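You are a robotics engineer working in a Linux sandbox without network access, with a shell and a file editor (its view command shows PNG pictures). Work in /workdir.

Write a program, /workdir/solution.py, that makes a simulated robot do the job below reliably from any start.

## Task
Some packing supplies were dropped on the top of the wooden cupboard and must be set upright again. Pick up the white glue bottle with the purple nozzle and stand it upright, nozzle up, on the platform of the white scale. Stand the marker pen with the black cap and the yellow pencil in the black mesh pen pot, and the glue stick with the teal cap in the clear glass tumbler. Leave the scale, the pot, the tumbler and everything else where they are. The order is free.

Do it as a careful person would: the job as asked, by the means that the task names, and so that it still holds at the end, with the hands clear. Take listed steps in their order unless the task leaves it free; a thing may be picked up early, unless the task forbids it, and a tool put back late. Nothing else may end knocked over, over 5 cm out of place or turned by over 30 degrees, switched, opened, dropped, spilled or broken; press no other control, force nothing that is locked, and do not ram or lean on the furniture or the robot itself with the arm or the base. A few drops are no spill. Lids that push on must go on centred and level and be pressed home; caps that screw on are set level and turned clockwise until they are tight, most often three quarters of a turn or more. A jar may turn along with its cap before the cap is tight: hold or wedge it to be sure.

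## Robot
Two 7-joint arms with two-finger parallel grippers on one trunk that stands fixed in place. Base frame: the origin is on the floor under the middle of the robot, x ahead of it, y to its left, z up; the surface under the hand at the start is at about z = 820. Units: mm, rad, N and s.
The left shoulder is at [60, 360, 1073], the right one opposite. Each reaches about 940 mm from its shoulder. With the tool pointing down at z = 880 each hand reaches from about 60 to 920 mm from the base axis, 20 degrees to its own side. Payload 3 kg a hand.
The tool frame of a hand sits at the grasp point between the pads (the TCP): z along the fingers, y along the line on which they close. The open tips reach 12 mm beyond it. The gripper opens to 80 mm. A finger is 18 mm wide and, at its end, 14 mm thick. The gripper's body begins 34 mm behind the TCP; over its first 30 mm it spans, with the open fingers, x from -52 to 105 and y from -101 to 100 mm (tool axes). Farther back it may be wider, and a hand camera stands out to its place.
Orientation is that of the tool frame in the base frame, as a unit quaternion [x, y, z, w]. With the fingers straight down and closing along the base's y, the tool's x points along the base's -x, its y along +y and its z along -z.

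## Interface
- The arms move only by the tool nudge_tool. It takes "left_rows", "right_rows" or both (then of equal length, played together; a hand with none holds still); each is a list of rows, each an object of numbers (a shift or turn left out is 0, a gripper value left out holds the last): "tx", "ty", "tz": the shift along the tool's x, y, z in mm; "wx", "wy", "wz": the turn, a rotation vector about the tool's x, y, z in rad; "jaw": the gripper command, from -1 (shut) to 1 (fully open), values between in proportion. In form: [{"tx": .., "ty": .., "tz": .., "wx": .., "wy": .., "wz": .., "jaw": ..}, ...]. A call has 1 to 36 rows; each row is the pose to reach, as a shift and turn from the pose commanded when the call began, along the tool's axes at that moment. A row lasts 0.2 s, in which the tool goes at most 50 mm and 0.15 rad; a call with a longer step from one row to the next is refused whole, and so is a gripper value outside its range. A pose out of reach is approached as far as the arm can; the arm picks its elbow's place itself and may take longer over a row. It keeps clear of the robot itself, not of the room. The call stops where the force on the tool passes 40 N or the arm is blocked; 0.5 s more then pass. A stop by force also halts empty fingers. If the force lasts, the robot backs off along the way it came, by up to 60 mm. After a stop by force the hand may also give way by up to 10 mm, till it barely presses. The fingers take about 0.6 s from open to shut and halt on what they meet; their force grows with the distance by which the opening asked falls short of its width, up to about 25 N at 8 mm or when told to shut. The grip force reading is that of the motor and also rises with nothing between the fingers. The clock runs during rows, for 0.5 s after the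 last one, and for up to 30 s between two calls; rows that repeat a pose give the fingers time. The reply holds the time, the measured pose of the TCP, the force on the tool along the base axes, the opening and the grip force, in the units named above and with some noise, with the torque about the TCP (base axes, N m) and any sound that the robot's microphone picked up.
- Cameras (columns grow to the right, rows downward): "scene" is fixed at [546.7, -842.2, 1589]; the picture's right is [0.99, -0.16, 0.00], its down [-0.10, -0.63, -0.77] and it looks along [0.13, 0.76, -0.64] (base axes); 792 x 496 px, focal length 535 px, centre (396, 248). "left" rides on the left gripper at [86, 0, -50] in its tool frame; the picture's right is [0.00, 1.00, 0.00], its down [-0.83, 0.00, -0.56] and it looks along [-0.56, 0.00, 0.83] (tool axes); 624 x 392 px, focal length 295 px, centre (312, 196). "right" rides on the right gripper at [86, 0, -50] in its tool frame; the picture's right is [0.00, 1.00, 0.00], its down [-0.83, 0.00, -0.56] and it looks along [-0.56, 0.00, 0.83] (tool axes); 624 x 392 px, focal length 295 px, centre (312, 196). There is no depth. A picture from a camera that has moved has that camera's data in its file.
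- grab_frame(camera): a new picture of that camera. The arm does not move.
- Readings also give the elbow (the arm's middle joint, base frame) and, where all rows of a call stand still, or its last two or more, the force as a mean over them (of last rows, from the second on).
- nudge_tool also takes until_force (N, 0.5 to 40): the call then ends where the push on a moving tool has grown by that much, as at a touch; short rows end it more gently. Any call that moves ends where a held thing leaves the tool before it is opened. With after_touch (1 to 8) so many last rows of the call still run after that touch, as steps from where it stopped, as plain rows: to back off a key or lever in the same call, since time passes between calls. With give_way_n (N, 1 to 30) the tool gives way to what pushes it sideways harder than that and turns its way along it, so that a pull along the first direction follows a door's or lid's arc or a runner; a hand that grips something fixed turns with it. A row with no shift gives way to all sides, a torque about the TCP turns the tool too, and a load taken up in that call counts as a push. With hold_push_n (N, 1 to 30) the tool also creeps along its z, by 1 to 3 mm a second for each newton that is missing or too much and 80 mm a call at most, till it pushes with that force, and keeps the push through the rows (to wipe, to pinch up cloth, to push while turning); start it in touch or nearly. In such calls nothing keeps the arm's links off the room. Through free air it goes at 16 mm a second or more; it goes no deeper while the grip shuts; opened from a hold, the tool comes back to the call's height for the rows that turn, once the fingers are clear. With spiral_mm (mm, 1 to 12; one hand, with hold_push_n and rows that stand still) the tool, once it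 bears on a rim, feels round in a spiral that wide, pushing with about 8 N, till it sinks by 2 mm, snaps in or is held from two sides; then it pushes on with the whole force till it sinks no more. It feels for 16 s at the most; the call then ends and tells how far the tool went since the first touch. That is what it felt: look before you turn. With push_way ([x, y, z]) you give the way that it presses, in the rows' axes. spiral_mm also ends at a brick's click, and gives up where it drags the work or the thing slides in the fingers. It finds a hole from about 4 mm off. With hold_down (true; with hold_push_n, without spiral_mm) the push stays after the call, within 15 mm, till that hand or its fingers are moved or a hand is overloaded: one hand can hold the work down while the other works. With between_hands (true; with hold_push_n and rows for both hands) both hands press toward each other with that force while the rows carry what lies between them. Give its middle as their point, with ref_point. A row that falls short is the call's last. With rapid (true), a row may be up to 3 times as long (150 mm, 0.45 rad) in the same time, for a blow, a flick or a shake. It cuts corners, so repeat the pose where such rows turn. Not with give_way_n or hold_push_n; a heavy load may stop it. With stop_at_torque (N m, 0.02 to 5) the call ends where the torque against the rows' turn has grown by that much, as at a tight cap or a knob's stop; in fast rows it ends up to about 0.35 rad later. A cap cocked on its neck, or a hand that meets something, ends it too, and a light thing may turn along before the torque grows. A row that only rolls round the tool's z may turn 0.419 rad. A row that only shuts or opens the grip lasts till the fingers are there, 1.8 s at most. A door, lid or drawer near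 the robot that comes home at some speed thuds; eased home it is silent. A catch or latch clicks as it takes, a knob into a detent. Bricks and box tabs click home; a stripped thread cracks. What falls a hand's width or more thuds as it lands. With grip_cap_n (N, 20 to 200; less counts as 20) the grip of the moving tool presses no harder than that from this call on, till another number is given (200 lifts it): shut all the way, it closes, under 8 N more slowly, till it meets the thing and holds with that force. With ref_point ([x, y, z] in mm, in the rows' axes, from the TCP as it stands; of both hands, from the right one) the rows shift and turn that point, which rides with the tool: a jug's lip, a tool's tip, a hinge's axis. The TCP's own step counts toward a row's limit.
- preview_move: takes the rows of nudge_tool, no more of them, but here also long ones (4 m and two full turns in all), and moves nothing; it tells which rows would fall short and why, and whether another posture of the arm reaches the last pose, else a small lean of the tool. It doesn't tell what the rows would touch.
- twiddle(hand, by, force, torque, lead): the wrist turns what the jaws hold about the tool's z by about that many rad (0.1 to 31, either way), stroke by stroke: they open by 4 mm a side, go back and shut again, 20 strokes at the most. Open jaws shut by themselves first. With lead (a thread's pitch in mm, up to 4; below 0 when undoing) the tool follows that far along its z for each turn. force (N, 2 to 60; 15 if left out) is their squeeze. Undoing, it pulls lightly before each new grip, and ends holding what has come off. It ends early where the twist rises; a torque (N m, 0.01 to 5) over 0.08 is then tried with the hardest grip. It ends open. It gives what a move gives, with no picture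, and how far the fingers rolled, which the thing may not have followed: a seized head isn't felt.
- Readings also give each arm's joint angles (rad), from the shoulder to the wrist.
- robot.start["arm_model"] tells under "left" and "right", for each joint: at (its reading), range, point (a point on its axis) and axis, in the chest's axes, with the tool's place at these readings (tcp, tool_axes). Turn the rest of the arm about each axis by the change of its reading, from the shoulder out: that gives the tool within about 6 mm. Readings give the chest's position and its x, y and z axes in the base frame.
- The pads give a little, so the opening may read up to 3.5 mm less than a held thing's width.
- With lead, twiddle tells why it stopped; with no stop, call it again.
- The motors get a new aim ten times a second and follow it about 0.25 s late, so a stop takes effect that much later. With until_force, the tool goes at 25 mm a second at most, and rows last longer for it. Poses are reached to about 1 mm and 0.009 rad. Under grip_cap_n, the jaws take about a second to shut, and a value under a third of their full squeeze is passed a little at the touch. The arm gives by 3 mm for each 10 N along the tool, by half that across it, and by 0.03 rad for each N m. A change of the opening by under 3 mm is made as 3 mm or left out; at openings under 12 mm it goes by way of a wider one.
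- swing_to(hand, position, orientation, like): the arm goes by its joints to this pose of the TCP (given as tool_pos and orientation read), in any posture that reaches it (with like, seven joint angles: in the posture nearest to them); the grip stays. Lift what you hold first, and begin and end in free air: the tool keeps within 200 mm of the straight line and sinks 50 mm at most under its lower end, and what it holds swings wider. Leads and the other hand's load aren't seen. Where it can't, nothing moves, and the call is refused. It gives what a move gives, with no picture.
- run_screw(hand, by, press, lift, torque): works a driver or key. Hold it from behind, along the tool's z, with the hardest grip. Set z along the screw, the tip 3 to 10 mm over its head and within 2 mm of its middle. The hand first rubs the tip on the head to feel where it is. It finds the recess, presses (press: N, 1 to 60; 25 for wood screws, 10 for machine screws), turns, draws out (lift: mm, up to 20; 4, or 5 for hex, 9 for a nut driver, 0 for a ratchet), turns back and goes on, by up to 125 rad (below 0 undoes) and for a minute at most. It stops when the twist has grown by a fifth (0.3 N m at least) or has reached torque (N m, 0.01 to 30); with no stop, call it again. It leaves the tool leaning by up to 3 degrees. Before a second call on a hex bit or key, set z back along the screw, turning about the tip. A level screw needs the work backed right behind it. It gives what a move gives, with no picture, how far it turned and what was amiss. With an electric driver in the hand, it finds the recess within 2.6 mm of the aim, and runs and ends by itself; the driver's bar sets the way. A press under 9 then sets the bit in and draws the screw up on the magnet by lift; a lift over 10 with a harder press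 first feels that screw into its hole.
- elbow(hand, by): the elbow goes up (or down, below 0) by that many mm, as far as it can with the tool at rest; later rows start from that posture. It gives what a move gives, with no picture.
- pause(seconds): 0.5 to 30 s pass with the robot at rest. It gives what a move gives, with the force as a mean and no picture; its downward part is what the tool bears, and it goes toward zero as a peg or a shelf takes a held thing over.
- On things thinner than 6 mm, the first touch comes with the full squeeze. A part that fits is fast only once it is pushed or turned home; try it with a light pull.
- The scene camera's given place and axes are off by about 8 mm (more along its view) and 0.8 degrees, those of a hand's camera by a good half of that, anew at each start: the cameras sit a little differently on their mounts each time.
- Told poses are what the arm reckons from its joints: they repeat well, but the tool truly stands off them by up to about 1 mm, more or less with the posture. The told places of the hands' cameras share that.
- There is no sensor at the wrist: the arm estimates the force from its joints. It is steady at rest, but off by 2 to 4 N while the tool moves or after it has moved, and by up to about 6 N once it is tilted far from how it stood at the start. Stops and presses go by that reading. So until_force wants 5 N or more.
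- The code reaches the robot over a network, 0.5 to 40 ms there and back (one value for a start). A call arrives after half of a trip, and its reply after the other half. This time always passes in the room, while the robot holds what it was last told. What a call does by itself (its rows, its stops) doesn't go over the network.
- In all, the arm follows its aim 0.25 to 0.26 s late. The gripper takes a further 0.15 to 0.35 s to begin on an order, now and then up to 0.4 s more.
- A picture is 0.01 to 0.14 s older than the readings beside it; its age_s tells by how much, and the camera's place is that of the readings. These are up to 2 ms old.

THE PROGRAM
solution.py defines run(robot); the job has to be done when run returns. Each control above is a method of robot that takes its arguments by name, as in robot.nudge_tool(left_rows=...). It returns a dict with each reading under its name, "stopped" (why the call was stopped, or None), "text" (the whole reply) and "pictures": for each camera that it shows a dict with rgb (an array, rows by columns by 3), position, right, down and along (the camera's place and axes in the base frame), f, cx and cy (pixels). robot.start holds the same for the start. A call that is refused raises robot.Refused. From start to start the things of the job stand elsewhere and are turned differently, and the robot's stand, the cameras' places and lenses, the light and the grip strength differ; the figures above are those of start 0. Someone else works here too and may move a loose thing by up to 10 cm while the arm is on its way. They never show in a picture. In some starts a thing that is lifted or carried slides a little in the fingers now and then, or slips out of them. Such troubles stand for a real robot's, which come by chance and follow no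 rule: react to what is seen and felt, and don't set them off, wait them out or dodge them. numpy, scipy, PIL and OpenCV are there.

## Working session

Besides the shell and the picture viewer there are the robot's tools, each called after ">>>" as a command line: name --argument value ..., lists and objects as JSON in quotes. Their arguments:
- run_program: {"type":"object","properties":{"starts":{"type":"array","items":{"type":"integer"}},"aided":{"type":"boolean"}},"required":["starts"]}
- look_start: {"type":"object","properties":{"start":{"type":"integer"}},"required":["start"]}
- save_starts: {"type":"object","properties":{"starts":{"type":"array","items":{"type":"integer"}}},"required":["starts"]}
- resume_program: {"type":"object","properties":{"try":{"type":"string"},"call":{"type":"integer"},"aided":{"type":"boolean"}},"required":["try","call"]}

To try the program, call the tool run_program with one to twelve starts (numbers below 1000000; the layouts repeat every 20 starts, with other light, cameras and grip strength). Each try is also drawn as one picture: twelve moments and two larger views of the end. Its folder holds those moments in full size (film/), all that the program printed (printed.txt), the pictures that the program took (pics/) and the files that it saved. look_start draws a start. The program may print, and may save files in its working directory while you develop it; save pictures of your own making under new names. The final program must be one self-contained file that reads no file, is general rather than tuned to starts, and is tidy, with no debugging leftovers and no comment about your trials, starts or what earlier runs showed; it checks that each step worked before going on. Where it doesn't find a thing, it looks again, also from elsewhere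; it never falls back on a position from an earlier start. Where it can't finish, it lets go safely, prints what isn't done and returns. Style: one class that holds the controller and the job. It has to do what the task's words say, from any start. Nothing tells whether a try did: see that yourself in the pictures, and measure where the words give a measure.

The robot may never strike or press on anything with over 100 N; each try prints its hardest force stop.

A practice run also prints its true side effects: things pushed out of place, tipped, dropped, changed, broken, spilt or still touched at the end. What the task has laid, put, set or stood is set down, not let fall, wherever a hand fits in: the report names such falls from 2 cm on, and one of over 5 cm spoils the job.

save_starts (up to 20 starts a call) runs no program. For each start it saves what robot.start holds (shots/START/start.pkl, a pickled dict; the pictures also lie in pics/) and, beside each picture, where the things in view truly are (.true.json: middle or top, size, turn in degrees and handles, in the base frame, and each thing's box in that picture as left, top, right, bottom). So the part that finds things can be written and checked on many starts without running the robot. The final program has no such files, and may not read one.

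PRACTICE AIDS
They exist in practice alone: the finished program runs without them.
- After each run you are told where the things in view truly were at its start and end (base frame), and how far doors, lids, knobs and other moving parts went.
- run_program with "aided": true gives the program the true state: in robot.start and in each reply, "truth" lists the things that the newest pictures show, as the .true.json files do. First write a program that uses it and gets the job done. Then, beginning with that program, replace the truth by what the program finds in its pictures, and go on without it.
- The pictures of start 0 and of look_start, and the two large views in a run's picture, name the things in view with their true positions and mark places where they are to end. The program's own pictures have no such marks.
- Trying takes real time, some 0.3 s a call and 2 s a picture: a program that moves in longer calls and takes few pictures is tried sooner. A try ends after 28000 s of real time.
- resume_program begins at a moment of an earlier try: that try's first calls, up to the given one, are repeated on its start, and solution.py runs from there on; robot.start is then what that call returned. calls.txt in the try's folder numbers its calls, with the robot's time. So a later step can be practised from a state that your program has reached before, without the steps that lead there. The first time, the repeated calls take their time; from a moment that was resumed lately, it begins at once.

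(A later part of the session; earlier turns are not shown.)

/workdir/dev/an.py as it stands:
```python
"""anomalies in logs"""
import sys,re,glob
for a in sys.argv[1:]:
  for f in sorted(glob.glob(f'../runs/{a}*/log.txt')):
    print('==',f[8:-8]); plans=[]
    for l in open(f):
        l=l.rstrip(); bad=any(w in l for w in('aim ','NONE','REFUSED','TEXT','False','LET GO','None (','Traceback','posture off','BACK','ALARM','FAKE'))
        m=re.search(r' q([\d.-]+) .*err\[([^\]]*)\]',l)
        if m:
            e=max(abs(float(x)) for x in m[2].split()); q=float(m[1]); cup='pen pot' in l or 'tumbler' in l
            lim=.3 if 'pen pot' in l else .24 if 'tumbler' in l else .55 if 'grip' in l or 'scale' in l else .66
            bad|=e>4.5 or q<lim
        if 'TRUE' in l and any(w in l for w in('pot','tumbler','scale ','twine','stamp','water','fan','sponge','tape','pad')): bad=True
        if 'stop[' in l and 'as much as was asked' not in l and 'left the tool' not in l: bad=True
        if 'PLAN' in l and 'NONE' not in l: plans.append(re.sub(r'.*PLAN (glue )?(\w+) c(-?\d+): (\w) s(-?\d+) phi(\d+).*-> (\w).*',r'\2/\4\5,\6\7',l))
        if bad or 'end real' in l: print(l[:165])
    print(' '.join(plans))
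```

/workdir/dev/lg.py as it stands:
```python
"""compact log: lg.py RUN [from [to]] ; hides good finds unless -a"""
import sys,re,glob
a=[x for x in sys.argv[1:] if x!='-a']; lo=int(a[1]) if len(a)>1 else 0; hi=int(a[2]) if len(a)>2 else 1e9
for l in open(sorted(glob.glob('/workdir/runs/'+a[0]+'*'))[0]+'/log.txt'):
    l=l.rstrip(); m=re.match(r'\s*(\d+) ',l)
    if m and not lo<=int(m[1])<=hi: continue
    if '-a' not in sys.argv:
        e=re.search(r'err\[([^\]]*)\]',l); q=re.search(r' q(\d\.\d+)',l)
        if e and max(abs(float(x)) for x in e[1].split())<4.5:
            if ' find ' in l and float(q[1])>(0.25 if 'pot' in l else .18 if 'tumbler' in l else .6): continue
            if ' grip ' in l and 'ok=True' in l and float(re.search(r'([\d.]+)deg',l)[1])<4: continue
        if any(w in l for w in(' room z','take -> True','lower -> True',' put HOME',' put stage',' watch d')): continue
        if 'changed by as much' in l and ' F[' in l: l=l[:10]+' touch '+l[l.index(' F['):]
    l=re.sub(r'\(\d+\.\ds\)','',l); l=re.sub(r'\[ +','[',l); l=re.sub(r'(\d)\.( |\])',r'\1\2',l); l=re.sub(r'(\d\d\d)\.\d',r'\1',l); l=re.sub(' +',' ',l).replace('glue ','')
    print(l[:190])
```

>>> run_program --starts '[163,165,168,169,171,172,174,177]' --aided true

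```text
start 163: the program ran to its end; ended at 761 s after 455 calls; force stops 0; side effects: none; picture: runs/019_start163/film.png
truly, at the start (base frame, mm): craft glue bottle middle [818.0, -259.0, 841.0], turned 2.0 degrees; kitchen scale pan top [814.0, 350.0, 838.0], turned -90.0 degrees; glue stick middle [902.0, 507.0, 868.0], turned -60.0 degrees; tumbler middle [960.0, -265.0, 866.0], turned -60.0 degrees; pencil middle [817.0, 90.0, 824.0], turned 0.0 degrees; pen pot middle [862.0, -153.0, 869.0], turned 86.0 degrees; marker pen middle [700.0, 511.0, 829.0], turned 27.0 degrees; kitchen scale tare button middle [710.0, 295.0, 839.0], slid to -0.0 (shut 0.0, open 2.0); dispatch card middle [726.0, -40.0, 821.0], turned -85.0 degrees; dispatch card middle [716.0, 120.0, 821.0], turned -90.0 degrees; kitchen scale middle [796.0, 350.0, 829.0], turned -90.0 degrees
truly, at the end (base frame, mm): craft glue bottle middle [815.0, 347.0, 925.0], turned -49.0 degrees; kitchen scale pan top [814.0, 350.0, 838.0], turned -90.0 degrees; glue stick middle [959.0, -265.0, 880.0], turned -83.0 degrees; tumbler middle [960.0, -265.0, 866.0], turned -60.0 degrees; pencil middle [863.0, -137.0, 895.0], turned -114.0 degrees; pen pot middle [862.0, -153.0, 869.0], turned 87.0 degrees; marker pen middle [875.0, -141.0, 890.0], turned 53.0 degrees; kitchen scale tare button middle [710.0, 295.0, 839.0], slid to -0.0 (shut 0.0, open 2.0)
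truly, parts that move: kitchen scale tare button slides from 0 (shut) to 2 (open) mm: -0 at the start, -0 to -0 on the way, -0 at the end; desk fan vanes turns from 0 (shut) to 180 (open) degrees: 0 at the start, 0 to 0 on the way, 0 at the end; desk fan speed dial turns from 0 (shut) to 120 (open) degrees: 0 at the start, 0 to 0 on the way, 0 at the end; top packing cupboard drawer slides from 0 (shut) to 348 (open) mm: 0 at the start, 0 to 0 on the way, 0 at the end; right packing cupboard door turns from 0 (shut) to 108 (open) degrees: 0 at the start, 0 to 0 on the way, 0 at the end

start 165: the program ran to its end; ended at 744 s after 429 calls; force stops 0; side effects: none; picture: runs/019_start165/film.png
truly, at the start (base frame, mm): craft glue bottle middle [770.0, -398.0, 841.0], turned -4.0 degrees; kitchen scale pan top [764.0, 200.0, 838.0], turned -90.0 degrees; glue stick middle [926.0, 257.0, 868.0], turned -37.0 degrees; tumbler middle [950.0, -390.0, 866.0], turned 65.0 degrees; pencil middle [767.0, -60.0, 824.0], turned 0.0 degrees; pen pot middle [836.0, -346.0, 869.0], turned -118.0 degrees; marker pen middle [641.0, 553.0, 829.0], turned -145.0 degrees; kitchen scale tare button middle [660.0, 145.0, 839.0], slid to -0.0 (shut 0.0, open 2.0); kitchen scale middle [746.0, 200.0, 829.0], turned -90.0 degrees; dispatch card middle [666.0, -30.0, 821.0], turned -90.0 degrees; rubber stamp middle [826.0, 0.0, 859.0], turned -90.0 degrees; dispatch card middle [676.0, -190.0, 821.0], turned -85.0 degrees
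truly, at the end (base frame, mm): craft glue bottle middle [764.0, 201.0, 925.0], turned -12.0 degrees; kitchen scale pan top [764.0, 200.0, 838.0], turned -90.0 degrees; glue stick middle [949.0, -391.0, 880.0], turned -6.0 degrees; tumbler middle [950.0, -390.0, 866.0], turned 65.0 degrees; pencil middle [832.0, -328.0, 896.0], turned -113.0 degrees; pen pot middle [836.0, -346.0, 869.0], turned -118.0 degrees; marker pen middle [845.0, -333.0, 890.0], turned 61.0 degrees; desk fan vanes middle [851.0, 670.0, 1085.0], turned to 0.0 degrees (shut 0.0, open 180.0); ball of twine middle [769.0, -574.0, 855.0], turned 0.0 degrees
truly, parts that move: kitchen scale tare button slides from 0 (shut) to 2 (open) mm: -0 at the start, -0 to -0 on the way, -0 at the end; desk fan vanes turns from 0 (shut) to 180 (open) degrees: 0 at the start, 0 to 0 on the way, 0 at the end; desk fan speed dial turns from 0 (shut) to 120 (open) degrees: 0 at the start, 0 to 0 on the way, 0 at the end; top packing cupboard drawer slides from 0 (shut) to 348 (open) mm: 0 at the start, 0 to 0 on the way, 0 at the end; right packing cupboard door turns from 0 (shut) to 108 (open) degrees: 0 at the start, 0 to 0 on the way, 0 at the end; left packing cupboard door turns from 0 (shut) to 108 (open) degrees: 0 at the start, 0 to 0 on the way, 0 at the end

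start 168: the program ran to its end; ended at 708 s after 408 calls; force stops 0; side effects: none; picture: runs/019_start168/film.png
truly, at the start (base frame, mm): craft glue bottle middle [746.0, -308.0, 841.0], turned -25.0 degrees; kitchen scale pan top [714.0, 300.0, 838.0], turned -90.0 degrees; glue stick middle [773.0, 466.0, 868.0], turned -89.0 degrees; tumbler middle [678.0, -276.0, 866.0], turned -40.0 degrees; pencil middle [717.0, 40.0, 824.0], turned 0.0 degrees; pen pot middle [840.0, -228.0, 869.0], turned 123.0 degrees; marker pen middle [624.0, 460.0, 829.0], turned 7.0 degrees; kitchen scale tare button middle [610.0, 245.0, 839.0], slid to -0.0 (shut 0.0, open 2.0); kitchen scale middle [696.0, 300.0, 829.0], turned -90.0 degrees; dispatch card middle [626.0, -90.0, 821.0], turned -85.0 degrees; dispatch card middle [616.0, 70.0, 821.0], turned -90.0 degrees; rubber stamp middle [776.0, 100.0, 859.0], turned -90.0 degrees
truly, at the end (base frame, mm): craft glue bottle middle [722.0, 279.0, 925.0], turned -16.0 degrees; kitchen scale pan top [714.0, 300.0, 838.0], turned -90.0 degrees; glue stick middle [675.0, -275.0, 880.0], turned 173.0 degrees; tumbler middle [678.0, -276.0, 866.0], turned -41.0 degrees; pencil middle [845.0, -212.0, 895.0], turned -130.0 degrees; pen pot middle [840.0, -228.0, 869.0], turned 123.0 degrees; marker pen middle [857.0, -220.0, 890.0], turned 39.0 degrees; ball of twine middle [719.0, -474.0, 855.0], turned 0.0 degrees; lid middle [876.0, -460.0, 1030.0], turned 0.0 degrees; kitchen scale tare button middle [610.0, 245.0, 839.0], slid to -0.0 (shut 0.0, open 2.0); kitchen scale middle [696.0, 300.0, 829.0], turned -90.0 degrees
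truly, parts that move: kitchen scale tare button slides from 0 (shut) to 2 (open) mm: -0 at the start, -0 to -0 on the way, -0 at the end; desk fan vanes turns from 0 (shut) to 180 (open) degrees: 0 at the start, 0 to 0 on the way, 0 at the end; desk fan speed dial turns from 0 (shut) to 120 (open) degrees: 0 at the start, 0 to 0 on the way, 0 at the end; top packing cupboard drawer slides from 0 (shut) to 348 (open) mm: 0 at the start, 0 to 0 on the way, 0 at the end
Trouble with the glue stick: the glue stick slipped out of the fingers.

start 169: the program ran to its end; ended at 699 s after 394 calls; force stops 0; side effects: none; picture: runs/019_start169/film.png
truly, at the start (base frame, mm): craft glue bottle middle [768.0, -307.0, 841.0], turned 3.0 degrees; kitchen scale pan top [764.0, 300.0, 838.0], turned -90.0 degrees; glue stick middle [897.0, 593.0, 868.0], turned 71.0 degrees; tumbler middle [961.0, -271.0, 866.0], turned 74.0 degrees; pencil middle [767.0, 40.0, 824.0], turned 0.0 degrees; pen pot middle [765.0, -164.0, 869.0], turned 89.0 degrees; marker pen middle [805.0, 470.0, 829.0], turned -176.0 degrees; dispatch card middle [676.0, -90.0, 821.0], turned -85.0 degrees; kitchen scale tare button middle [660.0, 245.0, 839.0], slid to -0.0 (shut 0.0, open 2.0); dispatch card middle [666.0, 70.0, 821.0], turned -90.0 degrees; ink pad middle [876.0, -20.0, 828.0], turned -90.0 degrees; kitchen scale middle [746.0, 300.0, 829.0], turned -90.0 degrees; rubber stamp middle [826.0, 100.0, 859.0], turned -90.0 degrees; lid middle [926.0, -460.0, 1030.0], turned 0.0 degrees
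truly, at the end (base frame, mm): craft glue bottle middle [763.0, 300.0, 925.0], turned -28.0 degrees; kitchen scale pan top [764.0, 300.0, 838.0], turned -90.0 degrees; glue stick middle [960.0, -270.0, 880.0], turned -78.0 degrees; tumbler middle [961.0, -271.0, 866.0], turned 74.0 degrees; pencil middle [761.0, -181.0, 895.0], turned 97.0 degrees; pen pot middle [765.0, -164.0, 869.0], turned 89.0 degrees; marker pen middle [771.0, -180.0, 890.0], turned -70.0 degrees; ball of twine middle [769.0, -474.0, 855.0], turned 0.0 degrees; kitchen scale tare button middle [660.0, 245.0, 839.0], slid to -0.0 (shut 0.0, open 2.0)
truly, parts that move: kitchen scale tare button slides from 0 (shut) to 2 (open) mm: -0 at the start, -0 to -0 on the way, -0 at the end; desk fan vanes turns from 0 (shut) to 180 (open) degrees: 0 at the start, 0 to 0 on the way, 0 at the end; desk fan speed dial turns from 0 (shut) to 120 (open) degrees: 0 at the start, 0 to 0 on the way, 0 at the end; top packing cupboard drawer slides from 0 (shut) to 348 (open) mm: 0 at the start, 0 to 0 on the way, 0 at the end; right packing cupboard door turns from 0 (shut) to 108 (open) degrees: 0 at the start, 0 to 0 on the way, 0 at the end

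start 171: the program ran to its end; ended at 753 s after 438 calls; force stops 1, the hardest at 40 N; side effects: none; picture: runs/019_start171/film.png
truly, at the start (base frame, mm): craft glue bottle middle [720.0, -292.0, 895.0], turned 5.0 degrees; kitchen scale pan top [714.0, 350.0, 838.0], turned -90.0 degrees; glue stick middle [793.0, 493.0, 868.0], turned -103.0 degrees; tumbler middle [714.0, -218.0, 866.0], turned 130.0 degrees; pencil middle [717.0, 90.0, 824.0], turned 0.0 degrees; pen pot middle [838.0, -226.0, 869.0], turned -107.0 degrees; marker pen middle [549.0, 442.0, 829.0], turned -90.0 degrees; lid middle [876.0, -410.0, 1030.0], turned 0.0 degrees; ball of twine middle [719.0, -424.0, 855.0], turned 0.0 degrees; dispatch card middle [626.0, -40.0, 821.0], turned -85.0 degrees; kitchen scale tare button middle [610.0, 295.0, 839.0], slid to -0.0 (shut 0.0, open 2.0); water bottle middle [876.0, -410.0, 926.0], turned 0.0 degrees; kitchen scale middle [696.0, 350.0, 829.0], turned -90.0 degrees; rubber stamp middle [776.0, 150.0, 859.0], turned -90.0 degrees; dispatch card middle [616.0, 120.0, 821.0], turned -90.0 degrees
truly, at the end (base frame, mm): craft glue bottle middle [715.0, 350.0, 925.0], turned -18.0 degrees; kitchen scale pan top [714.0, 350.0, 838.0], turned -90.0 degrees; glue stick middle [713.0, -218.0, 880.0], turned -126.0 degrees; tumbler middle [714.0, -218.0, 866.0], turned 130.0 degrees; pencil middle [851.0, -235.0, 895.0], turned 153.0 degrees; pen pot middle [838.0, -226.0, 869.0], turned -107.0 degrees; marker pen middle [851.0, -216.0, 890.0], turned 43.0 degrees; kitchen scale tare button middle [610.0, 295.0, 839.0], slid to -0.0 (shut 0.0, open 2.0); ball of twine middle [719.0, -424.0, 855.0],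 turned 0.0 degrees; kitchen scale middle [696.0, 350.0, 829.0], turned -90.0 degrees; lid middle [876.0, -410.0, 1030.0], turned 0.0 degrees
truly, parts that move: kitchen scale tare button slides from 0 (shut) to 2 (open) mm: -0 at the start, -0 to -0 on the way, -0 at the end; desk fan vanes turns from 0 (shut) to 180 (open) degrees: 0 at the start, 0 to 0 on the way, 0 at the end; desk fan speed dial turns from 0 (shut) to 120 (open) degrees: 0 at the start, 0 to 0 on the way, 0 at the end; top packing cupboard drawer slides from 0 (shut) to 348 (open) mm: 0 at the start, 0 to 0 on the way, 0 at the end
Trouble with the pencil: the pencil slipped out of the fingers.
Trouble with the pencil: the pencil slipped out of the fingers.

start 172: the program ran to its end; ended at 669 s after 382 calls; force stops 0; side effects: none; picture: runs/019_start172/film.png
truly, at the start (base frame, mm): craft glue bottle middle [734.0, -424.0, 906.0], turned -9.0 degrees; kitchen scale pan top [714.0, 250.0, 838.0], turned -90.0 degrees; glue stick middle [666.0, 460.0, 868.0], turned -99.0 degrees; tumbler middle [727.0, -361.0, 866.0], turned 134.0 degrees; pencil middle [717.0, -10.0, 824.0], turned 0.0 degrees; pen pot middle [865.0, -187.0, 869.0], turned 76.0 degrees; marker pen middle [562.0, 471.0, 829.0], turned -105.0 degrees; kitchen scale tare button middle [610.0, 195.0, 839.0], slid to -0.0 (shut 0.0, open 2.0); kitchen scale middle [696.0, 250.0, 829.0], turned -90.0 degrees; dispatch card middle [616.0, 20.0, 821.0], turned -90.0 degrees; dispatch card middle [626.0, -140.0, 821.0], turned -85.0 degrees
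truly, at the end (base frame, mm): craft glue bottle middle [714.0, 251.0, 925.0], turned 119.0 degrees; kitchen scale pan top [714.0, 250.0, 838.0], turned -90.0 degrees; glue stick middle [723.0, -360.0, 880.0], turned 125.0 degrees; tumbler middle [727.0, -360.0, 866.0], turned 133.0 degrees; pencil middle [859.0, -168.0, 897.0], turned -113.0 degrees; pen pot middle [865.0, -187.0, 869.0], turned 76.0 degrees; marker pen middle [872.0, -172.0, 890.0], turned 65.0 degrees; ball of twine middle [719.0, -524.0, 855.0], turned 0.0 degrees; desk fan vanes middle [801.0, 720.0, 1085.0], turned to 0.0 degrees (shut 0.0, open 180.0); lid middle [876.0, -510.0, 1030.0], turned 0.0 degrees; kitchen scale tare button middle [610.0, 195.0, 839.0], slid to -0.0 (shut 0.0, open 2.0)
truly, parts that move: kitchen scale tare button slides from 0 (shut) to 2 (open) mm: -0 at the start, -0 to -0 on the way, -0 at the end; desk fan vanes turns from 0 (shut) to 180 (open) degrees: 0 at the start, 0 to 0 on the way, 0 at the end; desk fan speed dial turns from 0 (shut) to 120 (open) degrees: 0 at the start, 0 to 0 on the way, 0 at the end; top packing cupboard drawer slides from 0 (shut) to 348 (open) mm: 0 at the start, 0 to 0 on the way, 0 at the end

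start 174: the program ran to its end; ended at 778 s after 441 calls; force stops 0; side effects: none; picture: runs/019_start174/film.png
truly, at the start (base frame, mm): craft glue bottle middle [718.0, -359.0, 841.0], turned 2.0 degrees; kitchen scale pan top [714.0, 250.0, 838.0], turned -90.0 degrees; glue stick middle [966.0, 374.0, 868.0], turned 57.0 degrees; tumbler middle [789.0, -321.0, 866.0], turned -15.0 degrees; pencil middle [717.0, -10.0, 824.0], turned 0.0 degrees; pen pot middle [820.0, -192.0, 869.0], turned 64.0 degrees; marker pen middle [620.0, 507.0, 829.0], turned 142.0 degrees; kitchen scale tare button middle [610.0, 195.0, 839.0], slid to -0.0 (shut 0.0, open 2.0); kitchen scale middle [696.0, 250.0, 829.0], turned -90.0 degrees; dispatch card middle [626.0, -140.0, 821.0], turned -85.0 degrees; dispatch card middle [616.0, 20.0, 821.0], turned -90.0 degrees
truly, at the end (base frame, mm): craft glue bottle middle [714.0, 250.0, 925.0], turned -33.0 degrees; glue stick middle [788.0, -322.0, 880.0], turned 24.0 degrees; tumbler middle [789.0, -321.0, 866.0], turned -15.0 degrees; pencil middle [839.0, -193.0, 896.0], turned -146.0 degrees; pen pot middle [820.0, -192.0, 869.0], turned 64.0 degrees; marker pen middle [833.0, -183.0, 890.0], turned 33.0 degrees; ball of twine middle [719.0, -524.0, 855.0], turned 0.0 degrees; desk fan vanes middle [801.0, 720.0, 1085.0], turned to 0.0 degrees (shut 0.0, open 180.0); lid middle [876.0, -510.0, 1030.0], turned 0.0 degrees; kitchen scale tare button middle [610.0, 195.0, 839.0], slid to -0.0 (shut 0.0, open 2.0)
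truly, parts that move: kitchen scale tare button slides from 0 (shut) to 2 (open) mm: -0 at the start, -0 to -0 on the way, -0 at the end; desk fan vanes turns from 0 (shut) to 180 (open) degrees: 0 at the start, 0 to 0 on the way, 0 at the end; desk fan speed dial turns from 0 (shut) to 120 (open) degrees: 0 at the start, 0 to 0 on the way, 0 at the end; top packing cupboard drawer slides from 0 (shut) to 348 (open) mm: 0 at the start, 0 to 0 on the way, 0 at the end; left packing cupboard door turns from 0 (shut) to 108 (open) degrees: 0 at the start, 0 to 0 on the way, 0 at the end

start 177: the program ran to its end; ended at 767 s after 442 calls; force stops 0; side effects: none; picture: runs/019_start177/film.png
truly, at the start (base frame, mm): craft glue bottle middle [718.0, -359.0, 841.0], turned 2.0 degrees; kitchen scale pan top [714.0, 250.0, 838.0], turned -90.0 degrees; glue stick middle [897.0, 284.0, 868.0], turned -34.0 degrees; tumbler middle [953.0, -340.0, 866.0], turned -135.0 degrees; pencil middle [717.0, -10.0, 824.0], turned 0.0 degrees; pen pot middle [633.0, -256.0, 869.0], turned 164.0 degrees; marker pen middle [658.0, 489.0, 829.0], turned 129.0 degrees; kitchen scale tare button middle [610.0, 195.0, 839.0], slid to -0.0 (shut 0.0, open 2.0); kitchen scale middle [696.0, 250.0, 829.0], turned -90.0 degrees; rubber stamp middle [776.0, 50.0, 859.0], turned -90.0 degrees; dispatch card middle [616.0, 20.0, 821.0], turned -90.0 degrees; lid middle [876.0, -510.0, 1030.0], turned 0.0 degrees; sponge middle [920.0, 220.0, 836.0]; ball of twine middle [719.0, -524.0, 855.0], turned 0.0 degrees; ink pad middle [826.0, -70.0, 828.0], turned -90.0 degrees
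truly, at the end (base frame, mm): craft glue bottle middle [713.0, 248.0, 925.0], turned -83.0 degrees; kitchen scale pan top [714.0, 250.0, 838.0], turned -90.0 degrees; glue stick middle [954.0, -339.0, 880.0], turned -163.0 degrees; tumbler middle [953.0, -340.0, 866.0], turned -135.0 degrees; pencil middle [642.0, -239.0, 896.0], turned -85.0 degrees; pen pot middle [633.0, -256.0, 869.0], turned 165.0 degrees; marker pen middle [627.0, -241.0, 890.0], turned 105.0 degrees; ball of twine middle [719.0, -524.0, 855.0], turned 0.0 degrees; desk fan vanes middle [801.0, 720.0, 1085.0], turned to 0.0 degrees (shut 0.0, open 180.0); lid middle [876.0, -510.0, 1030.0], turned 0.0 degrees; kitchen scale tare button middle [610.0, 195.0, 839.0], slid to -0.0 (shut 0.0, open 2.0)
truly, parts that move: kitchen scale tare button slides from 0 (shut) to 2 (open) mm: -0 at the start, -0 to -0 on the way, -0 at the end; desk fan vanes turns from 0 (shut) to 180 (open) degrees: 0 at the start, 0 to 0 on the way, 0 at the end; desk fan speed dial turns from 0 (shut) to 120 (open) degrees: 0 at the start, 0 to 0 on the way, 0 at the end; right packing cupboard door turns from 0 (shut) to 108 (open) degrees: 0 at the start, 0 to 0 on the way, 0 at the end; top packing cupboard drawer slides from 0 (shut) to 348 (open) mm: 0 at the start, 0 to 0 on the way, 0 at the end
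```

```bash
cd /workdir; cp dev/sol.py solution.py; cd dev; python an.py 019 | cut -c1-170
```

```text
== 019_start163
 83  152s FAKE shift of ['tumbler'] by [-48.3  15.6   0. ]
 89  161s ALARM tumbler
131  227s  grip v[39, 40] ok=True q0.55 moved[ 1.9  0.1 -4.5] 1.0deg tilt1 err[1.6 0.5 8.5] tt1 w23.4 (0.6s)
137  237s  grip v[41, 42] ok=True q0.63 moved[-0.2 -0.  -0.1] 0.1deg tilt0 err[1.5 0.1 8.1] tt1 w23.4 (0.4s)
208  351s FAKE shift of ['scale'] by [16.1 35.2  0. ]
214  359s  find scale v[62, 63] q0.26 [796.6 345.2 820.6] t0 err[ 0.6 -4.8] tt0 (0.2s)
276  473s FAKE shift of ['pen pot'] by [ 89.7 -14.1   0. ]
282  481s ALARM pen pot
331  563s  find pen pot v[94, 95] q0.20 [ 862.7 -151.6  820.6] t0 err[0.7 1.4] tt0 (0.1s)
363  622s  find pen pot v[102, 103] q0.17 [ 864.  -152.9  820.6] t0 err[2.  0.1] tt0 (0.1s)
415  699s  find scale v[117, 118] q0.74 [796.6 345.2 820.6] t0 err[ 0.6 -4.8] tt0 (0.2s)
421  709s  grip v[119, 120] ok=True q0.69 moved[ 0.4 -0.3 -6.8] 0.1deg tilt0 err[ 1.7  1.1 -5.4] tt1 w62.6 (0.6s)
455  761s end real 1743s cpu 186 rss 289
stick/l22,30s stick/r40,45H stick/r40,45H bottle/r-10,65s bottle/l-10,77H marker/l32,77s marker/r46,65H marker/r46,65H pencil/r38,57H bottle/l0,45H
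== 019_start165
 59  112s  grip v[19, 20] ok=True q0.52 moved[-0.4  1.1 -1.1] 0.3deg tilt0 err[-0.3  2.   0.1] tt1 w23.8 (0.5s)
 65  121s  grip v[21, 22] ok=True q0.53 moved[-0.3  0.1 -0.9] 0.8deg tilt1 err[-1.3  1.9 -1.5] tt2 w23.8 (0.5s)
 84  155s FAKE shift of ['tumbler'] by [-26.5 -54.1   0. ]
 89  162s  grip v[27, 28] ok=True q0.54 moved[-3.2 -0.6  0.2] 3.7deg tilt4 err[-1.9  0.   0.3] tt5 w24.0 (0.5s)
 89  162s ALARM tumbler
118  206s  find glue stick v[37] q0.43 [ 704.9 -185.   832.8] t90 err[-19.1  17.  -36.2] tt3 (0.3s)
124  211s  take -> False w80.0 F[-1.3, -0.1, 0.9]
128  218s  find glue stick v[40] q0.51 [ 724.7 -201.7  869.1] t0 err[0.7 0.3 0.1] tt3 (0.4s)
134  224s  take -> False w80.0 F[-1.1, 1.0, 0.8]
138  230s  find glue stick v[43] q0.55 [ 724.4 -201.   869.1] t0 err[0.4 1.  0.1] tt3 (0.3s)
151  255s  grip v[45, 46] ok=True q0.48 moved[ 1.5 -1.5  1.6] 1.0deg tilt1 err[-0.3  0.2  0.9] tt2 w24.0 (0.4s)
191  331s FAKE shift of ['scale'] by [ 72.1 -63.8   0. ]
197  341s ALARM scale
199  344s    REFUSED swing_to it found no way there; nothing moved {'hand': 'right', 'position': [834.2702327914546, -548.9497485434916, 1106.3273929893905], 'like':
286  493s  grip v[82, 83] ok=True q0.53 moved[-0.6  0.8  0.1] 0.8deg tilt89 err[ 0.6  1.1 -0.4] tt0 w18.9 (0.6s)
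310  539s FAKE shift of ['pen pot'] by [ 2.8 31.8  0. ]
316  548s  find pen pot v[90, 91] q0.17 [ 835.  -347.5  820.6] t0 err[-1.  -1.5] tt0 (0.1s)
316  548s ALARM pen pot
366  637s  find pen pot v[104, 105] q0.20 [ 835.  -343.7  820.6] t0 err[-1.   2.3] tt0 (0.1s)
393  687s  find pen pot v[110, 111] q0.24 [ 837.5 -343.7  820.6] t0 err[1.5 2.3] tt0 (0.1s)
399  697s  find pen pot v[112, 113] q0.13 [ 836.3 -345.   820.6] t0 err[0.3 1. ] tt0 (0.1s)
429  744s end real 1702s cpu 179 rss 287
stick/l22,30s stick/r40,30H stick/r40,30H stick/r40,30H stick/r40,30H bottle/r-30,77H bottle/r-30,77H bottle/r-30,77H marker/l32,90s marker/r46,65H marker/r46,65H pencil/
== 019_start168
 53  111s FAKE shift of ['tumbler'] by [-49.8  70.7   0. ]
 58  117s ALARM tumbler
 95  169s BACK OFF RuntimeError: the glue stick slipped out of the fingers
166  277s  take -> False w80.1 F[0.7, -0.9, 0.6]
220  376s FAKE shift of ['scale'] by [  8.5 -23.1   0. ]
226  383s  find scale v[65, 66] q0.22 [699.  301.4 819.9] t0 err[3.  1.4] tt0 (0.4s)
289  500s  find pen pot v[81, 82] q0.15 [ 839.2 -224.2  819.9] t0 err[-0.8  3.8] tt0 (0.1s)
295  511s  find pen pot v[83, 84] q0.17 [ 838.  -224.2  819.9] t0 err[-2.   3.8] tt0 (0.1s)
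315  552s FAKE shift of ['pen pot', 'marker'] by [39.9 65.3  0. ]
321  561s  find pen pot v[89, 90] q0.16 [ 840.4 -226.5  819.9] t0 err[0.4 1.5] tt0 (0.1s)
321  561s ALARM pen pot
346  595s  find marker v[97, 98] q0.55 [ 841.5 -215.6  870.1] t20 err[ -8.5  -1.6 -19.9] tt71 (1.3s)
349  600s  find marker v[97, 98, 99] q0.55 [ 840.7 -214.2  872.4] t21 err[ -9.3  -0.2 -17.6] tt71 (1.7s)
352  605s  find marker v[98, 99, 100] q0.44 [ 855.5 -220.8  876.9] t32 err[  5.5  -6.8 -13.1] tt71 (1.7s)
355  611s  find marker v[99, 100, 101] q0.64 [ 849.7 -212.4  888.9] t19 err[-0.3  1.6 -1.1] tt71 (1.7s)
375  654s  find pen pot v[104, 105] q0.20 [ 841.6 -225.2  819.9] t0 err[1.6 2.8] tt0 (0.2s)
381  664s  find pen pot v[106, 107] q0.14 [ 840.4 -225.2  819.9] t0 err[0.4 2.8] tt0 (0.1s)
408  708s end real 1598s cpu 179 rss 286
stick/l40,45H stick/l40,45H stick/l40,45H bottle/r-60,105s bottle/r-60,105s bottle/r-30,105s bottle/l-20,77H marker/l32,90s marker/r46,65H pencil/r55,65H pencil/r55,65H
== 019_start169
 56  111s    REFUSED swing_to it found no way there; nothing moved {'hand': 'left', 'position': [754.7070147362025, 184.82546043741195, 978.4364283887513], 'like': [
 86  160s FAKE shift of ['tumbler'] by [-30.9  70.    0. ]
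 91  166s ALARM tumbler
202  363s FAKE shift of ['scale'] by [ 20.4 -18.5   0. ]
208  371s  find scale v[59, 60] q0.41 [746.4 293.5 819.9] t0 err[ 0.4 -6.5] tt0 (0.3s)
208  371s ALARM scale
251  442s  find scale v[71, 72] q0.51 [746.4 293.5 819.9] t0 err[ 0.4 -6.5] tt0 (0.2s)
276  494s FAKE shift of ['pen pot'] by [-58.9  -0.    0. ]
282  504s ALARM pen pot
284  508s    REFUSED swing_to it found no way there; nothing moved {'hand': 'left', 'position': [727.325129556462, 426.64007696049725, 1092.3044400028814], 'like': [
328  582s  find pen pot v[91, 92] q0.21 [ 763.4 -164.3  819.9] t0 err[-1.6 -0.3] tt0 (0.1s)
334  594s  find pen pot v[93, 94] q0.19 [ 762.1 -166.8  819.9] t0 err[-2.9 -2.8] tt0 (0.2s)
360  642s  find pen pot v[99, 100] q0.24 [ 763.4 -164.3  819.9] t0 err[-1.6 -0.3] tt0 (0.1s)
366  653s  find pen pot v[101, 102] q0.21 [ 763.4 -165.5  819.9] t0 err[-1.6 -1.5] tt0 (0.1s)
394  699s end real 1638s cpu 168 rss 285
stick/l40,45s stick/r40,45H stick/r40,45H bottle/r-20,105s bottle/l-20,77H bottle/l-20,77H marker/l46,65H marker/l46,65H pencil/l38,65H
== 019_start171
 97  181s FAKE shift of ['scale'] by [14.  16.8  0. ]
102  187s ALARM scale
170  295s FAKE shift of ['tumbler'] by [-70.8 -20.3   0. ]
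176  303s ALARM tumbler
257  433s    stop[nudge_tool] and): the force on the tool passed its limit at 40 N (the readings are from after the stop); the commanded pose is now the measured one
280  476s  find pen pot v[79, 80] q0.23 [ 838.5 -228.   820.2] t0 err[ 0.5 -2. ] tt0 (0.1s)
286  488s  find pen pot v[81, 82] q0.23 [ 838.5 -224.2  820.2] t0 err[0.5 1.8] tt0 (0.1s)
306  526s BACK OFF RuntimeError: the pencil slipped out of the fingers
330  569s BACK OFF RuntimeError: the pencil slipped out of the fingers
354  617s FAKE shift of ['pen pot', 'marker'] by [ 21.2 -36.8   0. ]
360  625s  find pen pot v[95, 96] q0.24 [ 834.7 -224.8  820.2] t0 err[-3.3  1.2] tt0 (0.1s)
360  625s ALARM pen pot
411  712s  find pen pot v[109, 110] q0.20 [ 838.4 -224.8  820.2] t0 err[0.4 1.2] tt0 (0.1s)
438  753s end real 1671s cpu 180 rss 288
bottle/r0,45s bottle/l0,45H bottle/l0,45H stick/l40,30H stick/l40,30H marker/l-35,90s marker/r46,57H pencil/r38,65H pencil/r38,65H pencil/r38,65H pencil/r55,77H
== 019_start172
 53  106s FAKE shift of ['scale'] by [-19.5 -47.8   0. ]
 59  113s ALARM scale
139  245s  grip v[41, 42] ok=True q0.50 moved[-0.5  0.5  0.2] 0.1deg tilt0 err[ 0.4  0.2 -0.2] tt0 w24.2 (0.4s)
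145  254s  grip v[43, 44] ok=True q0.50 moved[-0.9  0.5  0.6] 0.1deg tilt0 err[ 0.1  1.2 -0.2] tt0 w24.2 (0.4s)
164  290s FAKE shift of ['tumbler'] by [-17.1  40.7   0. ]
169  296s ALARM tumbler
217  376s  grip v[63, 64] ok=True q0.52 moved[ 1.2  0.6 -1.5] 0.8deg tilt1 err[-1.7  0.3 -3.2] tt1 w24.7 (0.6s)
267  470s FAKE shift of ['pen pot'] by [84.1 -1.5  0. ]
268  470s    REFUSED swing_to it found no way there; nothing moved {'hand': 'right', 'position': [948.9830715373533, -188.6822077806737, 1060.818211833662], 'like': 
274  479s  find pen pot v[77, 78] q0.20 [ 838.8 -103.3  819.7] t0 err[-26.2  83.7] tt0 (0.1s)
274  479s ALARM pen pot
317  552s  find pen pot v[89, 90] q0.21 [ 865.1 -185.8  819.7] t0 err[0.1 1.2] tt0 (0.1s)
323  563s  find pen pot v[91, 92] q0.22 [ 863.8 -184.5  819.7] t0 err[-1.2  2.5] tt0 (0.1s)
349  614s  find pen pot v[97, 98] q0.18 [ 863.8 -184.5  819.7] t0 err[-1.2  2.5] tt0 (0.1s)
355  625s  find pen pot v[99, 100] q0.29 [ 863.8 -184.5  819.7] t0 err[-1.2  2.5] tt0 (0.1s)
382  669s end real 1566s cpu 164 rss 287
bottle/r54,45H bottle/r0,45H stick/l22,30s stick/r33,0H stick/r33,0H marker/l32,77s marker/r46,65H marker/r46,65H pencil/r55,57H
== 019_start174
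 40   50s  find glue stick v17 q0.58 [965.7 373.4 869.3] t0 err[-0.3 -0.6  1.3] tt0 (40.6s)
 99  176s FAKE shift of ['tumbler'] by [ 0.4 27.4  0. ]
104  185s  grip v[32, 33] ok=True q0.48 moved[-0.2  0.2  0.2] 1.5deg tilt2 err[1.6 0.1 0.2] tt1 w24.9 (0.4s)
104  185s ALARM tumbler
111  195s  grip v[34, 35] ok=True q0.50 moved[-0.   0.4  0.2] 0.3deg tilt1 err[ 1.6 -0.5  1.1] tt1 w24.9 (0.5s)
152  255s  grip v[46, 47] ok=True q0.53 moved[-0.3  0.5  0.9] 1.2deg tilt1 err[-1.  -0.1  1.5] tt0 w24.9 (0.4s)
220  381s FAKE shift of ['scale'] by [-19.  -16.1   0. ]
226  390s  find scale v[66, 67] q0.37 [696.5 245.9 820.8] t0 err[ 0.5 -4.1] tt0 (0.3s)
226  390s ALARM scale
269  462s  find scale v[78, 79] q0.33 [696.5 245.9 820.8] t0 err[ 0.5 -4.1] tt0 (0.3s)
331  582s  find pen pot v[94, 95] q0.23 [ 820.5 -191.8  820.8] t0 err[0.5 0.2] tt0 (0.1s)
337  594s  find pen pot v[96, 97] q0.25 [ 821.8 -191.8  820.8] t0 err[1.8 0.2] tt0 (0.1s)
357  637s FAKE shift of ['pen pot', 'marker'] by [  0.9 -28.9   0. ]
363  646s ALARM pen pot
407  726s  find pen pot v[114, 115] q0.21 [ 823.9 -193.1  820.8] t0 err[ 3.9 -1.1] tt0 (0.1s)
413  736s  find pen pot v[116, 117] q0.26 [ 822.7 -193.1  820.8] t0 err[ 2.7 -1.1] tt0 (0.1s)
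441  778s end real 1734s cpu 192 rss 284
stick/l40,45s stick/l40,45s stick/r33,0H stick/r33,0H bottle/r-30,105s bottle/l-10,77H bottle/l-10,77H marker/l32,90s marker/r46,57H pencil/r38,57H pencil/r55,57H
== 019_start177
 83  156s FAKE shift of ['tumbler'] by [-32.5  40.3   0. ]
 88  162s ALARM tumbler
168  291s FAKE shift of ['scale'] by [-12.8  48.3   0. ]
169  291s    REFUSED swing_to it found no way there; nothing moved {'hand': 'right', 'position': [700.9625243016242, 295.7530811065518, 975.7439022714148], 'like': [
175  302s ALARM scale
177  305s    REFUSED swing_to it found no way there; nothing moved {'hand': 'right', 'position': [834.4025467736446, -195.66573026553863, 1112.745867316787], 'like':
228  388s  find scale v[65, 66] q0.54 [695.7 250.8 820.2] t0 err[-0.3  0.8] tt0 (0.2s)
249  426s    swing posture off 0.22
263  445s  take -> False w42.9 F[0.0, 0.1, -0.4]
263  445s PLAN marker c4: NONE (7.2s)
337  584s  find pen pot v[94, 95] q0.19 [ 632.2 -257.5  820.2] t0 err[-0.8 -1.5] tt0 (0.2s)
345  602s    swing posture off 0.23
358  627s FAKE shift of ['pen pot', 'marker'] by [-45.6  42.8   0. ]
364  637s  find pen pot v[100, 101] q0.29 [ 632.9 -257.2  820.2] t0 err[-0.1 -1.2] tt0 (0.1s)
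364  637s ALARM pen pot
389  671s  find marker v[108, 109] q0.63 [ 633.4 -240.2  890.5] t19 err[ 0.4 -0.2 -0.5] tt96 (1.6s)
442  767s end real 1719s cpu 193 rss 285
stick/l33,30s stick/r40,45H stick/r40,45H bottle/r-20,77H bottle/r-20,77H marker/l46,57H marker/l8,105s marker/r46,65H pencil/r38,65H pencil/r38,65H
```

```bash
cd /workdir/dev; python lg.py 019_start171 225 300 -a; sed -n 250,262p ../runs/019_start171/calls.txt | cut -c1-260
```

```text
225 379s grip v[65, 66] ok=True q0.73 moved[-0.4 0.2 -1.1] 0.8deg tilt1 err[-1.9 2.3 -1.2] tt2 w24.0 
225 379s lower -> True dz0.7
226 379s TRUE stick moved [-2 1 0] to [712, -218, 881] tilt 0
230 385s find stick v[67, 68] q0.81 [710 -215 880] t0 err[-2.2 2.7 0.2] tt0 
230 385s PLAN marker c4: l s-35 phi90 w17/43 g0.2 [t0 cam^ c2.4] @[549 444 828] -> stage l s-35 phi90 w17/43 g0.2 [t0 cam^ c17.6] @[646 -60 828] 
236 399s find marker v[69] q1.03 [550 443 828] t90 err[1.3 1.2 -0.2] tt0 
240 405s find marker v[70] q1.00 [550 443 828] t90 err[1.3 1.1 -0.2] tt0 
244 410s INHAND [34.9 0.8 4.7] w16.0 g20.7 z964
244 416s take -> True w16.0 F[0.6, -0.7, -0.8]
244 416s put stage l s-35 phi90 w17/43 g0.2 [t0 cam^ c2.9] @[646 -60 828] 
247 424s watch d359 el19 side0.82 
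250 425s grip v[71, 72] ok=True q0.85 moved[-0 0.7 -0.1] 0.1deg tilt90 err[-1.1 -1.2 -0.3] tt0 w16.0 
250 425s put stage l s-36 phi90 w17/43 g0.0 [t0 cam^ c2.3] @[646 -60 828] 
256 432s grip v[73, 74] ok=True q0.72 moved[-0.9 2.3 1 ] 0.4deg tilt90 err[-2.4 1.7 0.7] tt0 w16.0 
256 432s lower -> True dz0.8
257 433s stop[nudge_tool] and): the force on the tool passed its limit at 40 N (the readings are from after the stop); the commanded pose is now the measured one F[0.1, -0.2, 1.1] z833
261 437s find marker v[75, 76] q0.91 [646 -59.6 828] t90 err[-0.6 0.4 -1.2] tt0 
261 437s PLAN marker c4: r s46 phi57 w17/43 g0.9 [t33 cam^ c3.7] @[646 -59.6 828] -> HOME r s46 phi57 w17/31 g0.9 [t49 camv c11.6] @[839 -222 891] 
266 451s find marker v[77] q0.97 [646 -60 828] t90 err[-0.7 0 -1.2] tt0 
270 457s find marker v[78] q0.97 [645 -59.9 828] t90 err[-1.2 0.1 -1.2] tt0 
274 462s INHAND [35.5 -0.2 31.6] w19.6 g21.2 z964
274 468s take -> True w19.6 F[-0.3, 0.6, -0.8]
274 468s put HOME r s46 phi57 w17/31 g0.9 [t49 camv c8.2] @[839 -222 891] 
277 475s watch d376 el35 side0.79 
280 476s grip v[79, 80] ok=True q0.64 moved[-0.8 0.7 -1.6] 1.0deg tilt7 err[-0.3 1.7 -0.2] tt82 w19.6 
280 476s find pen pot v[79, 80] q0.23 [838 -228 820] t0 err[0.5 -2 ] tt0 
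280 476s put HOME r s48 phi56 w17/31 g0.0 [t48 camv c7.0] @[839 -222 891] 
283 487s stop[nudge_tool] hand): the force on the tool changed by as much as was asked; the commanded pose now lies on the row's line, as far along as the tool got F[-1.1, 1.4, 1.4] z939
286 488s grip v[81, 82] ok=True q0.65 moved[-0.6 0.2 -0.4] 0.6deg tilt9 err[-1.3 1.6 -0.8] tt81 w19.6 
286 488s find pen pot v[81, 82] q0.23 [838 -224 820] t0 err[0.5 1.8] tt0 
286 488s lower -> True dz0.4
287 488s TRUE marker pen moved [12 8 -2] to [851, -216, 890] tilt 69
291 493s find marker v[83, 84] q0.97 [849 -213 889] t21 err[-1.1 2.1 -0.7] tt69 
291 493s PLAN pencil c4: r s38 phi65 w8/34 g0.2 [t25 cam^ c3.0] @[717 91.1 824 ] -> HOME r s38 phi65 w8/34 g0.2 [t57 camv c14.2] @[820 -220 908] 
296 506s find pencil v[85] q1.09 [716 91.4 824 ] t90 err[-0.9 1.4 0 ] tt1 
300 512s find pencil v[86] q1.08 [716 91.1 824 ] t90 err[-0.9 1.1 0 ] tt1 
250 424.8 s grab_frame
251 425.6 s nudge_tool
252 428.7 s nudge_tool
253 431.4 s nudge_tool
254 432.4 s pause
255 432.4 s grab_frame
256 432.4 s grab_frame
257 433.4 s nudge_tool
258 435.8 s nudge_tool
259 436.8 s pause
260 436.8 s grab_frame
261 436.8 s grab_frame
262 443.9 s nudge_tool
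```

```bash
cd /workdir/dev; python lg.py 019_start177 245 345 -a; python lg.py 019_start165 84 160 -a
```

```text
246 412s find pen pot v[71, 72] q0.52 [633 -257 820] t0 err[0.5 -1.5] tt0 
246 412s PLAN marker c4: l s46 phi57 w17/43 g0.9 [t33 cam^ c4.8] @[656 486 828] -> HOME l s46 phi57 w17/31 g0.9 [t49 camv c12.4] @[633 -260 891] 
249 426s swing posture off 0.22
252 429s find marker v[73] q1.01 [656 486 828] t90 err[-1.9 -2.3 -0.2] tt0 
254 431s TRUE marker pen moved [87 26 1] to [745, 515, 830] tilt 99
256 436s find marker v[74] q0.86 [744 513 828] t90 err[-0.1 -1.7 -1.2] tt99 
263 445s find marker v[75, 76] q1.05 [745 513 828] t90 err[0.3 -2 -1.2] tt99 
263 445s take -> False w42.9 F[0.0, 0.1, -0.4]
263 445s PLAN marker c4: NONE 
279 469s PLAN marker c4: l s8 phi105 w17/43 g0.0 [t15 cam^ c6.6] @[745 513 828] -> stage l s8 phi105 w17/43 g0.0 [t15 cam^ c21.2] @[666 80 828] 
280 482s route left 3 
285 488s find marker v[82] q1.05 [745 513 828] t90 err[-0 -1.8 -1.2] tt99 
289 495s find marker v[83] q1.02 [744 513 828] t90 err[-0.4 -1.5 -1.2] tt99 
293 500s INHAND [-8.1 -0.4 3.3] w15.6 g39.8 z963
293 506s take -> True w15.6 F[-0.5, -0.2, -0.8]
293 506s put stage l s8 phi105 w17/43 g0.0 [t15 cam^ c2.4] @[666 80 828] 
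293 506s route left 3 
297 514s watch d458 el18 side0.92 
300 516s grip v[84, 85] ok=True q0.75 moved[-0.8 -0.4 -0.6] 1.0deg tilt89 err[0.2 -0.4 -1.6] tt99 w15.6 
300 516s put stage l s8 phi104 w17/43 g0.0 [t14 cam^ c2.0] @[666 80 828] 
303 523s stop[nudge_tool] hand): the force on the tool changed by as much as was asked; the commanded pose now lies on the row's line, as far along as the tool got F[0.3, 0.2, 2.6] z836
306 524s grip v[86, 87] ok=True q0.79 moved[0.3 -0.4 0.2] 0.3deg tilt90 err[1.2 -1 -2.2] tt101 w15.6 
306 524s lower -> True dz-0.2
307 524s TRUE marker pen moved [0 -1 -1] to [665, 80.0, 830] tilt 108
311 529s find marker v[88, 89] q0.99 [665 78.8 828] t90 err[0 -1.2 -1.2] tt108 
311 529s PLAN marker c4: r s46 phi65 w17/43 g0.9 [t25 cam^ c3.9] @[665 78.8 828] -> HOME r s46 phi65 w17/31 g0.9 [t57 camv c11.0] @[633 -254 891] 
317 547s find marker v[90] q1.07 [665 78.9 828] t90 err[0.6 -1.1 -1.2] tt108 
321 554s find marker v[91] q0.98 [665 79 828] t90 err[0.5 -1 -1.2] tt108 
325 559s INHAND [38.7 0.6 25.4] w16.8 g40.1 z965
325 565s take -> True w16.8 F[-0.6, -2.3, 1.3]
325 565s put HOME r s46 phi65 w17/31 g0.9 [t57 camv c7.6] @[633 -254 891] 
328 572s watch d296 el37 side0.57 
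331 573s grip v[92, 93] ok=True q0.72 moved[0.1 -0.8 -0 ] 0.9deg tilt9 err[0.5 0.8 -1.1] tt92 w16.8 
331 573s find pen pot v[92, 93] q0.30 [632 -257 820] t0 err[-0.8 -1.5] tt0 
331 573s put HOME r s46 phi66 w17/31 g0.0 [t58 camv c6.7] @[633 -254 891] 
334 583s stop[nudge_tool] hand): the force on the tool changed by as much as was asked; the commanded pose now lies on the row's line, as far along as the tool got F[-1.9, -1.7, -1.3] z937
337 584s grip v[94, 95] ok=True q0.72 moved[-0.2 -0.8 -1.1] 0.2deg tilt8 err[0.6 -0.6 -1.8] tt92 w16.8 
337 584s find pen pot v[94, 95] q0.19 [632 -257 820] t0 err[-0.8 -1.5] tt0 
337 584s lower -> True dz0.1
338 584s TRUE marker pen moved [0 15 -1] to [633, -240, 891] tilt 96
342 589s find marker v[96, 97] q0.88 [633 -241 889] t19 err[0.6 -1.2 -1.3] tt96 
342 589s PLAN pencil c4: r s38 phi65 w8/34 g0.2 [t25 cam^ c3.1] @[717 -10.7 824 ] -> HOME r s38 phi65 w8/34 g0.2 [t57 camv c12.8] @[613 -252 908] 
345 602s swing posture off 0.23
 84 149s INHAND [-17 0.8 36.4] w24.0 g36.1 z1004
 84 155s take -> True w24.0 F[-1.6, 0.9, 1.2]
 84 155s FAKE shift of ['tumbler'] by [-26.5 -54.1 0 ]
 84 155s put HOME r s40 phi30 w24/33 g3.0 [t30 cam^ c14.3] @[922 -444 880] 
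 86 161s watch d475 el33 side0.59 
 89 162s grip v[27, 28] ok=True q0.54 moved[-3.2 -0.6 0.2] 3.7deg tilt4 err[-1.9 0 0.3] tt5 w24.0 
 89 162s find tumbler v[27, 28] q0.51 [948 -390 820] t0 err[-1.8 -0.8] tt0 
 89 162s ALARM tumbler
 89 162s put stage r s40 phi34 w24/50 g0.0 [t34 cam^ c2.0] @[720 -202 869] 
 93 172s watch d363 el32 side0.86 
 96 173s grip v[29, 30] ok=True q0.67 moved[-0.4 1 -1.2] 0.3deg tilt0 err[-1.6 -0.4 -0.8] tt1 w24.0 
 96 173s put stage r s41 phi33 w24/50 g0.0 [t33 cam^ c1.5] @[720 -202 869] 
 99 182s stop[nudge_tool] hand): the force on the tool changed by as much as was asked; the commanded pose now lies on the row's line, as far along as the tool got F[-1.4, 0.8, 2.4] z909
102 182s grip v[31, 32] ok=True q0.67 moved[-0 0 0] 0.1deg tilt0 err[-2.2 0.4 -0.6] tt1 w24.0 
102 182s lower -> True dz-0.7
107 188s find stick v[33, 34] q0.85 [724 -201 869] t0 err[0.2 0.6 0.1] tt3 
107 188s REVIEW ['tumbler']
114 200s find tumbler v[35, 36] q0.76 [948 -389 820] t0 err[-1.8 0.4] tt0 
114 200s PLAN stick c4: r s40 phi30 w24/50 g3.0 [t30 cam^ c2.9] @[724 -201 869] -> HOME r s40 phi30 w24/33 g3.0 [t30 cam^ c17.2] @[948 -389 880] 
118 206s find stick v[37] q0.43 [704 -185 832] t90 err[-19.1 17 -36.2] tt3 
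124 211s find stick v[38, 39] q0.73 [724 -201 869] t0 err[0.1 0.3 0.1] tt3 
124 211s take -> False w80.0 F[-1.3, -0.1, 0.9]
124 211s PLAN stick c4: r s40 phi30 w24/50 g3.0 [t30 cam^ c3.0] @[724 -201 869] -> HOME r s40 phi30 w24/33 g3.0 [t30 cam^ c17.2] @[948 -389 880] 
128 218s find stick v[40] q0.51 [724 -201 869] t0 err[0.7 0.3 0.1] tt3 
134 224s find stick v[41, 42] q0.72 [724 -201 869] t0 err[0.1 0.1 0.1] tt3 
134 224s take -> False w80.0 F[-1.1, 1.0, 0.8]
134 224s PLAN stick c4: r s40 phi30 w24/50 g3.0 [t30 cam^ c3.0] @[724 -201 869] -> HOME r s40 phi30 w24/33 g3.0 [t30 cam^ c17.3] @[948 -389 880] 
138 230s find stick v[43] q0.55 [724 -201 869] t0 err[0.4 1 0.1] tt3 
142 237s find stick v[44] q0.84 [724 -200 869] t0 err[0.4 1.6 0.1] tt3 
146 241s INHAND [-14.4 1.6 37.4] w24.0 g36.6 z1005
146 248s take -> True w24.0 F[-1.7, 0.8, -0.6]
146 248s put HOME r s40 phi30 w24/33 g3.0 [t30 cam^ c14.2] @[948 -389 880] 
148 254s watch d465 el21 side0.81 
151 255s grip v[45, 46] ok=True q0.48 moved[1.5 -1.5 1.6] 1.0deg tilt1 err[-0.3 0.2 0.9] tt2 w24.0 
151 255s find tumbler v[45, 46] q0.39 [948 -389 820] t0 err[-1.8 0.4] tt0 
151 255s put HOME r s38 phi30 w24/33 g0.0 [t30 cam^ c13.0] @[948 -389 880] 
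154 264s stop[nudge_tool] hand): the force on the tool changed by as much as was asked; the commanded pose now lies on the row's line, as far along as the tool got F[-1.3, 0.3, 2.4] z920
157 265s grip v[47, 48] ok=True q0.66 moved[-0.8 0.1 -1.4] 0.7deg tilt1 err[-1.1 0 -0.6] tt1 w23.9 
157 265s lower -> True dz1.2
```

```bash
cd /workdir/runs; grep -l "passed its limit" 01[3-9]*/log.txt; grep -h -B1 "passed its limit" 01[3-9]*/log.txt | cut -c1-200; ls 019_start171 019_start171/pics | head -30; grep -h "lower ->" 01[5-9]*/log.txt | awk '{print $NF}' | sed 's/dz//' | sort -n | uniq -c | awk '{printf "%s:%s ",$2,$1}'
```

```text
019_start171/log.txt
256  432s  lower -> True dz0.8
257  433s    stop[nudge_tool] and): the force on the tool passed its limit at 40 N (the readings are from after the stop); the commanded pose is now the measured one F[0.1, -0.2, 1.1] z833.4
019_start171:
calls.txt
film
film.png
log.txt
pics
printed.txt
solution.py
views.pkl

019_start171/pics:
000_left.json
000_left.png
000_right.json
000_right.png
000_scene.json
000_scene.png
003_left.json
003_left.png
004_right.json
004_right.png
008_left.json
008_left.png
009_right.json
009_right.png
012_left.json
012_left.png
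013_right.json
013_right.png
017_left.json
-14.0:1 -5.6:1 -3.4:1 -3.2:1 -3.1:1 -2.8:2 -2.4:1 -2.3:1 -2.2:1 -2.1:1 -2.0:3 -1.9:2 -1.8:3 -1.7:2 -1.6:3 -1.5:3 -1.4:5 -1.3:2 -1.2:6 -1.1:8 -1.0:2 -0.9:6 -0.8:5 -0.7:6 -0.6:9 -0.5:4 -0.4:5 -0.3:5 -0.2:6 -0.1:15 -0.0:5 0.0:4 0.1:8 0.2:9 0.3:14 0.4:13 0.5:11 0.6:7 0.7:13 0.8:9 0.9:9 1.0:4 1.1:6 1.2:7 1.3:5 1.4:4 1.5:5 1.6:4 1.7:1 1.8:7 1.9:7 2.0:2 2.1:2 2.2:3 2.3:1 2.5:1 2.6:2 3.0:1 3.1:1 3.2:1 3.3:1 3.4:2 3.5:1 3.7:1 4.2:1 4.4:1 5.8:1 8.5:1 8.8:1 9.1:1 9.8:1 11.5:1 11.6:1 36.5:1 40.6:1 46.4:1 46.6:1 48.1:1 93.3:1 93.4:2 93.5:1 93.6:2 
```

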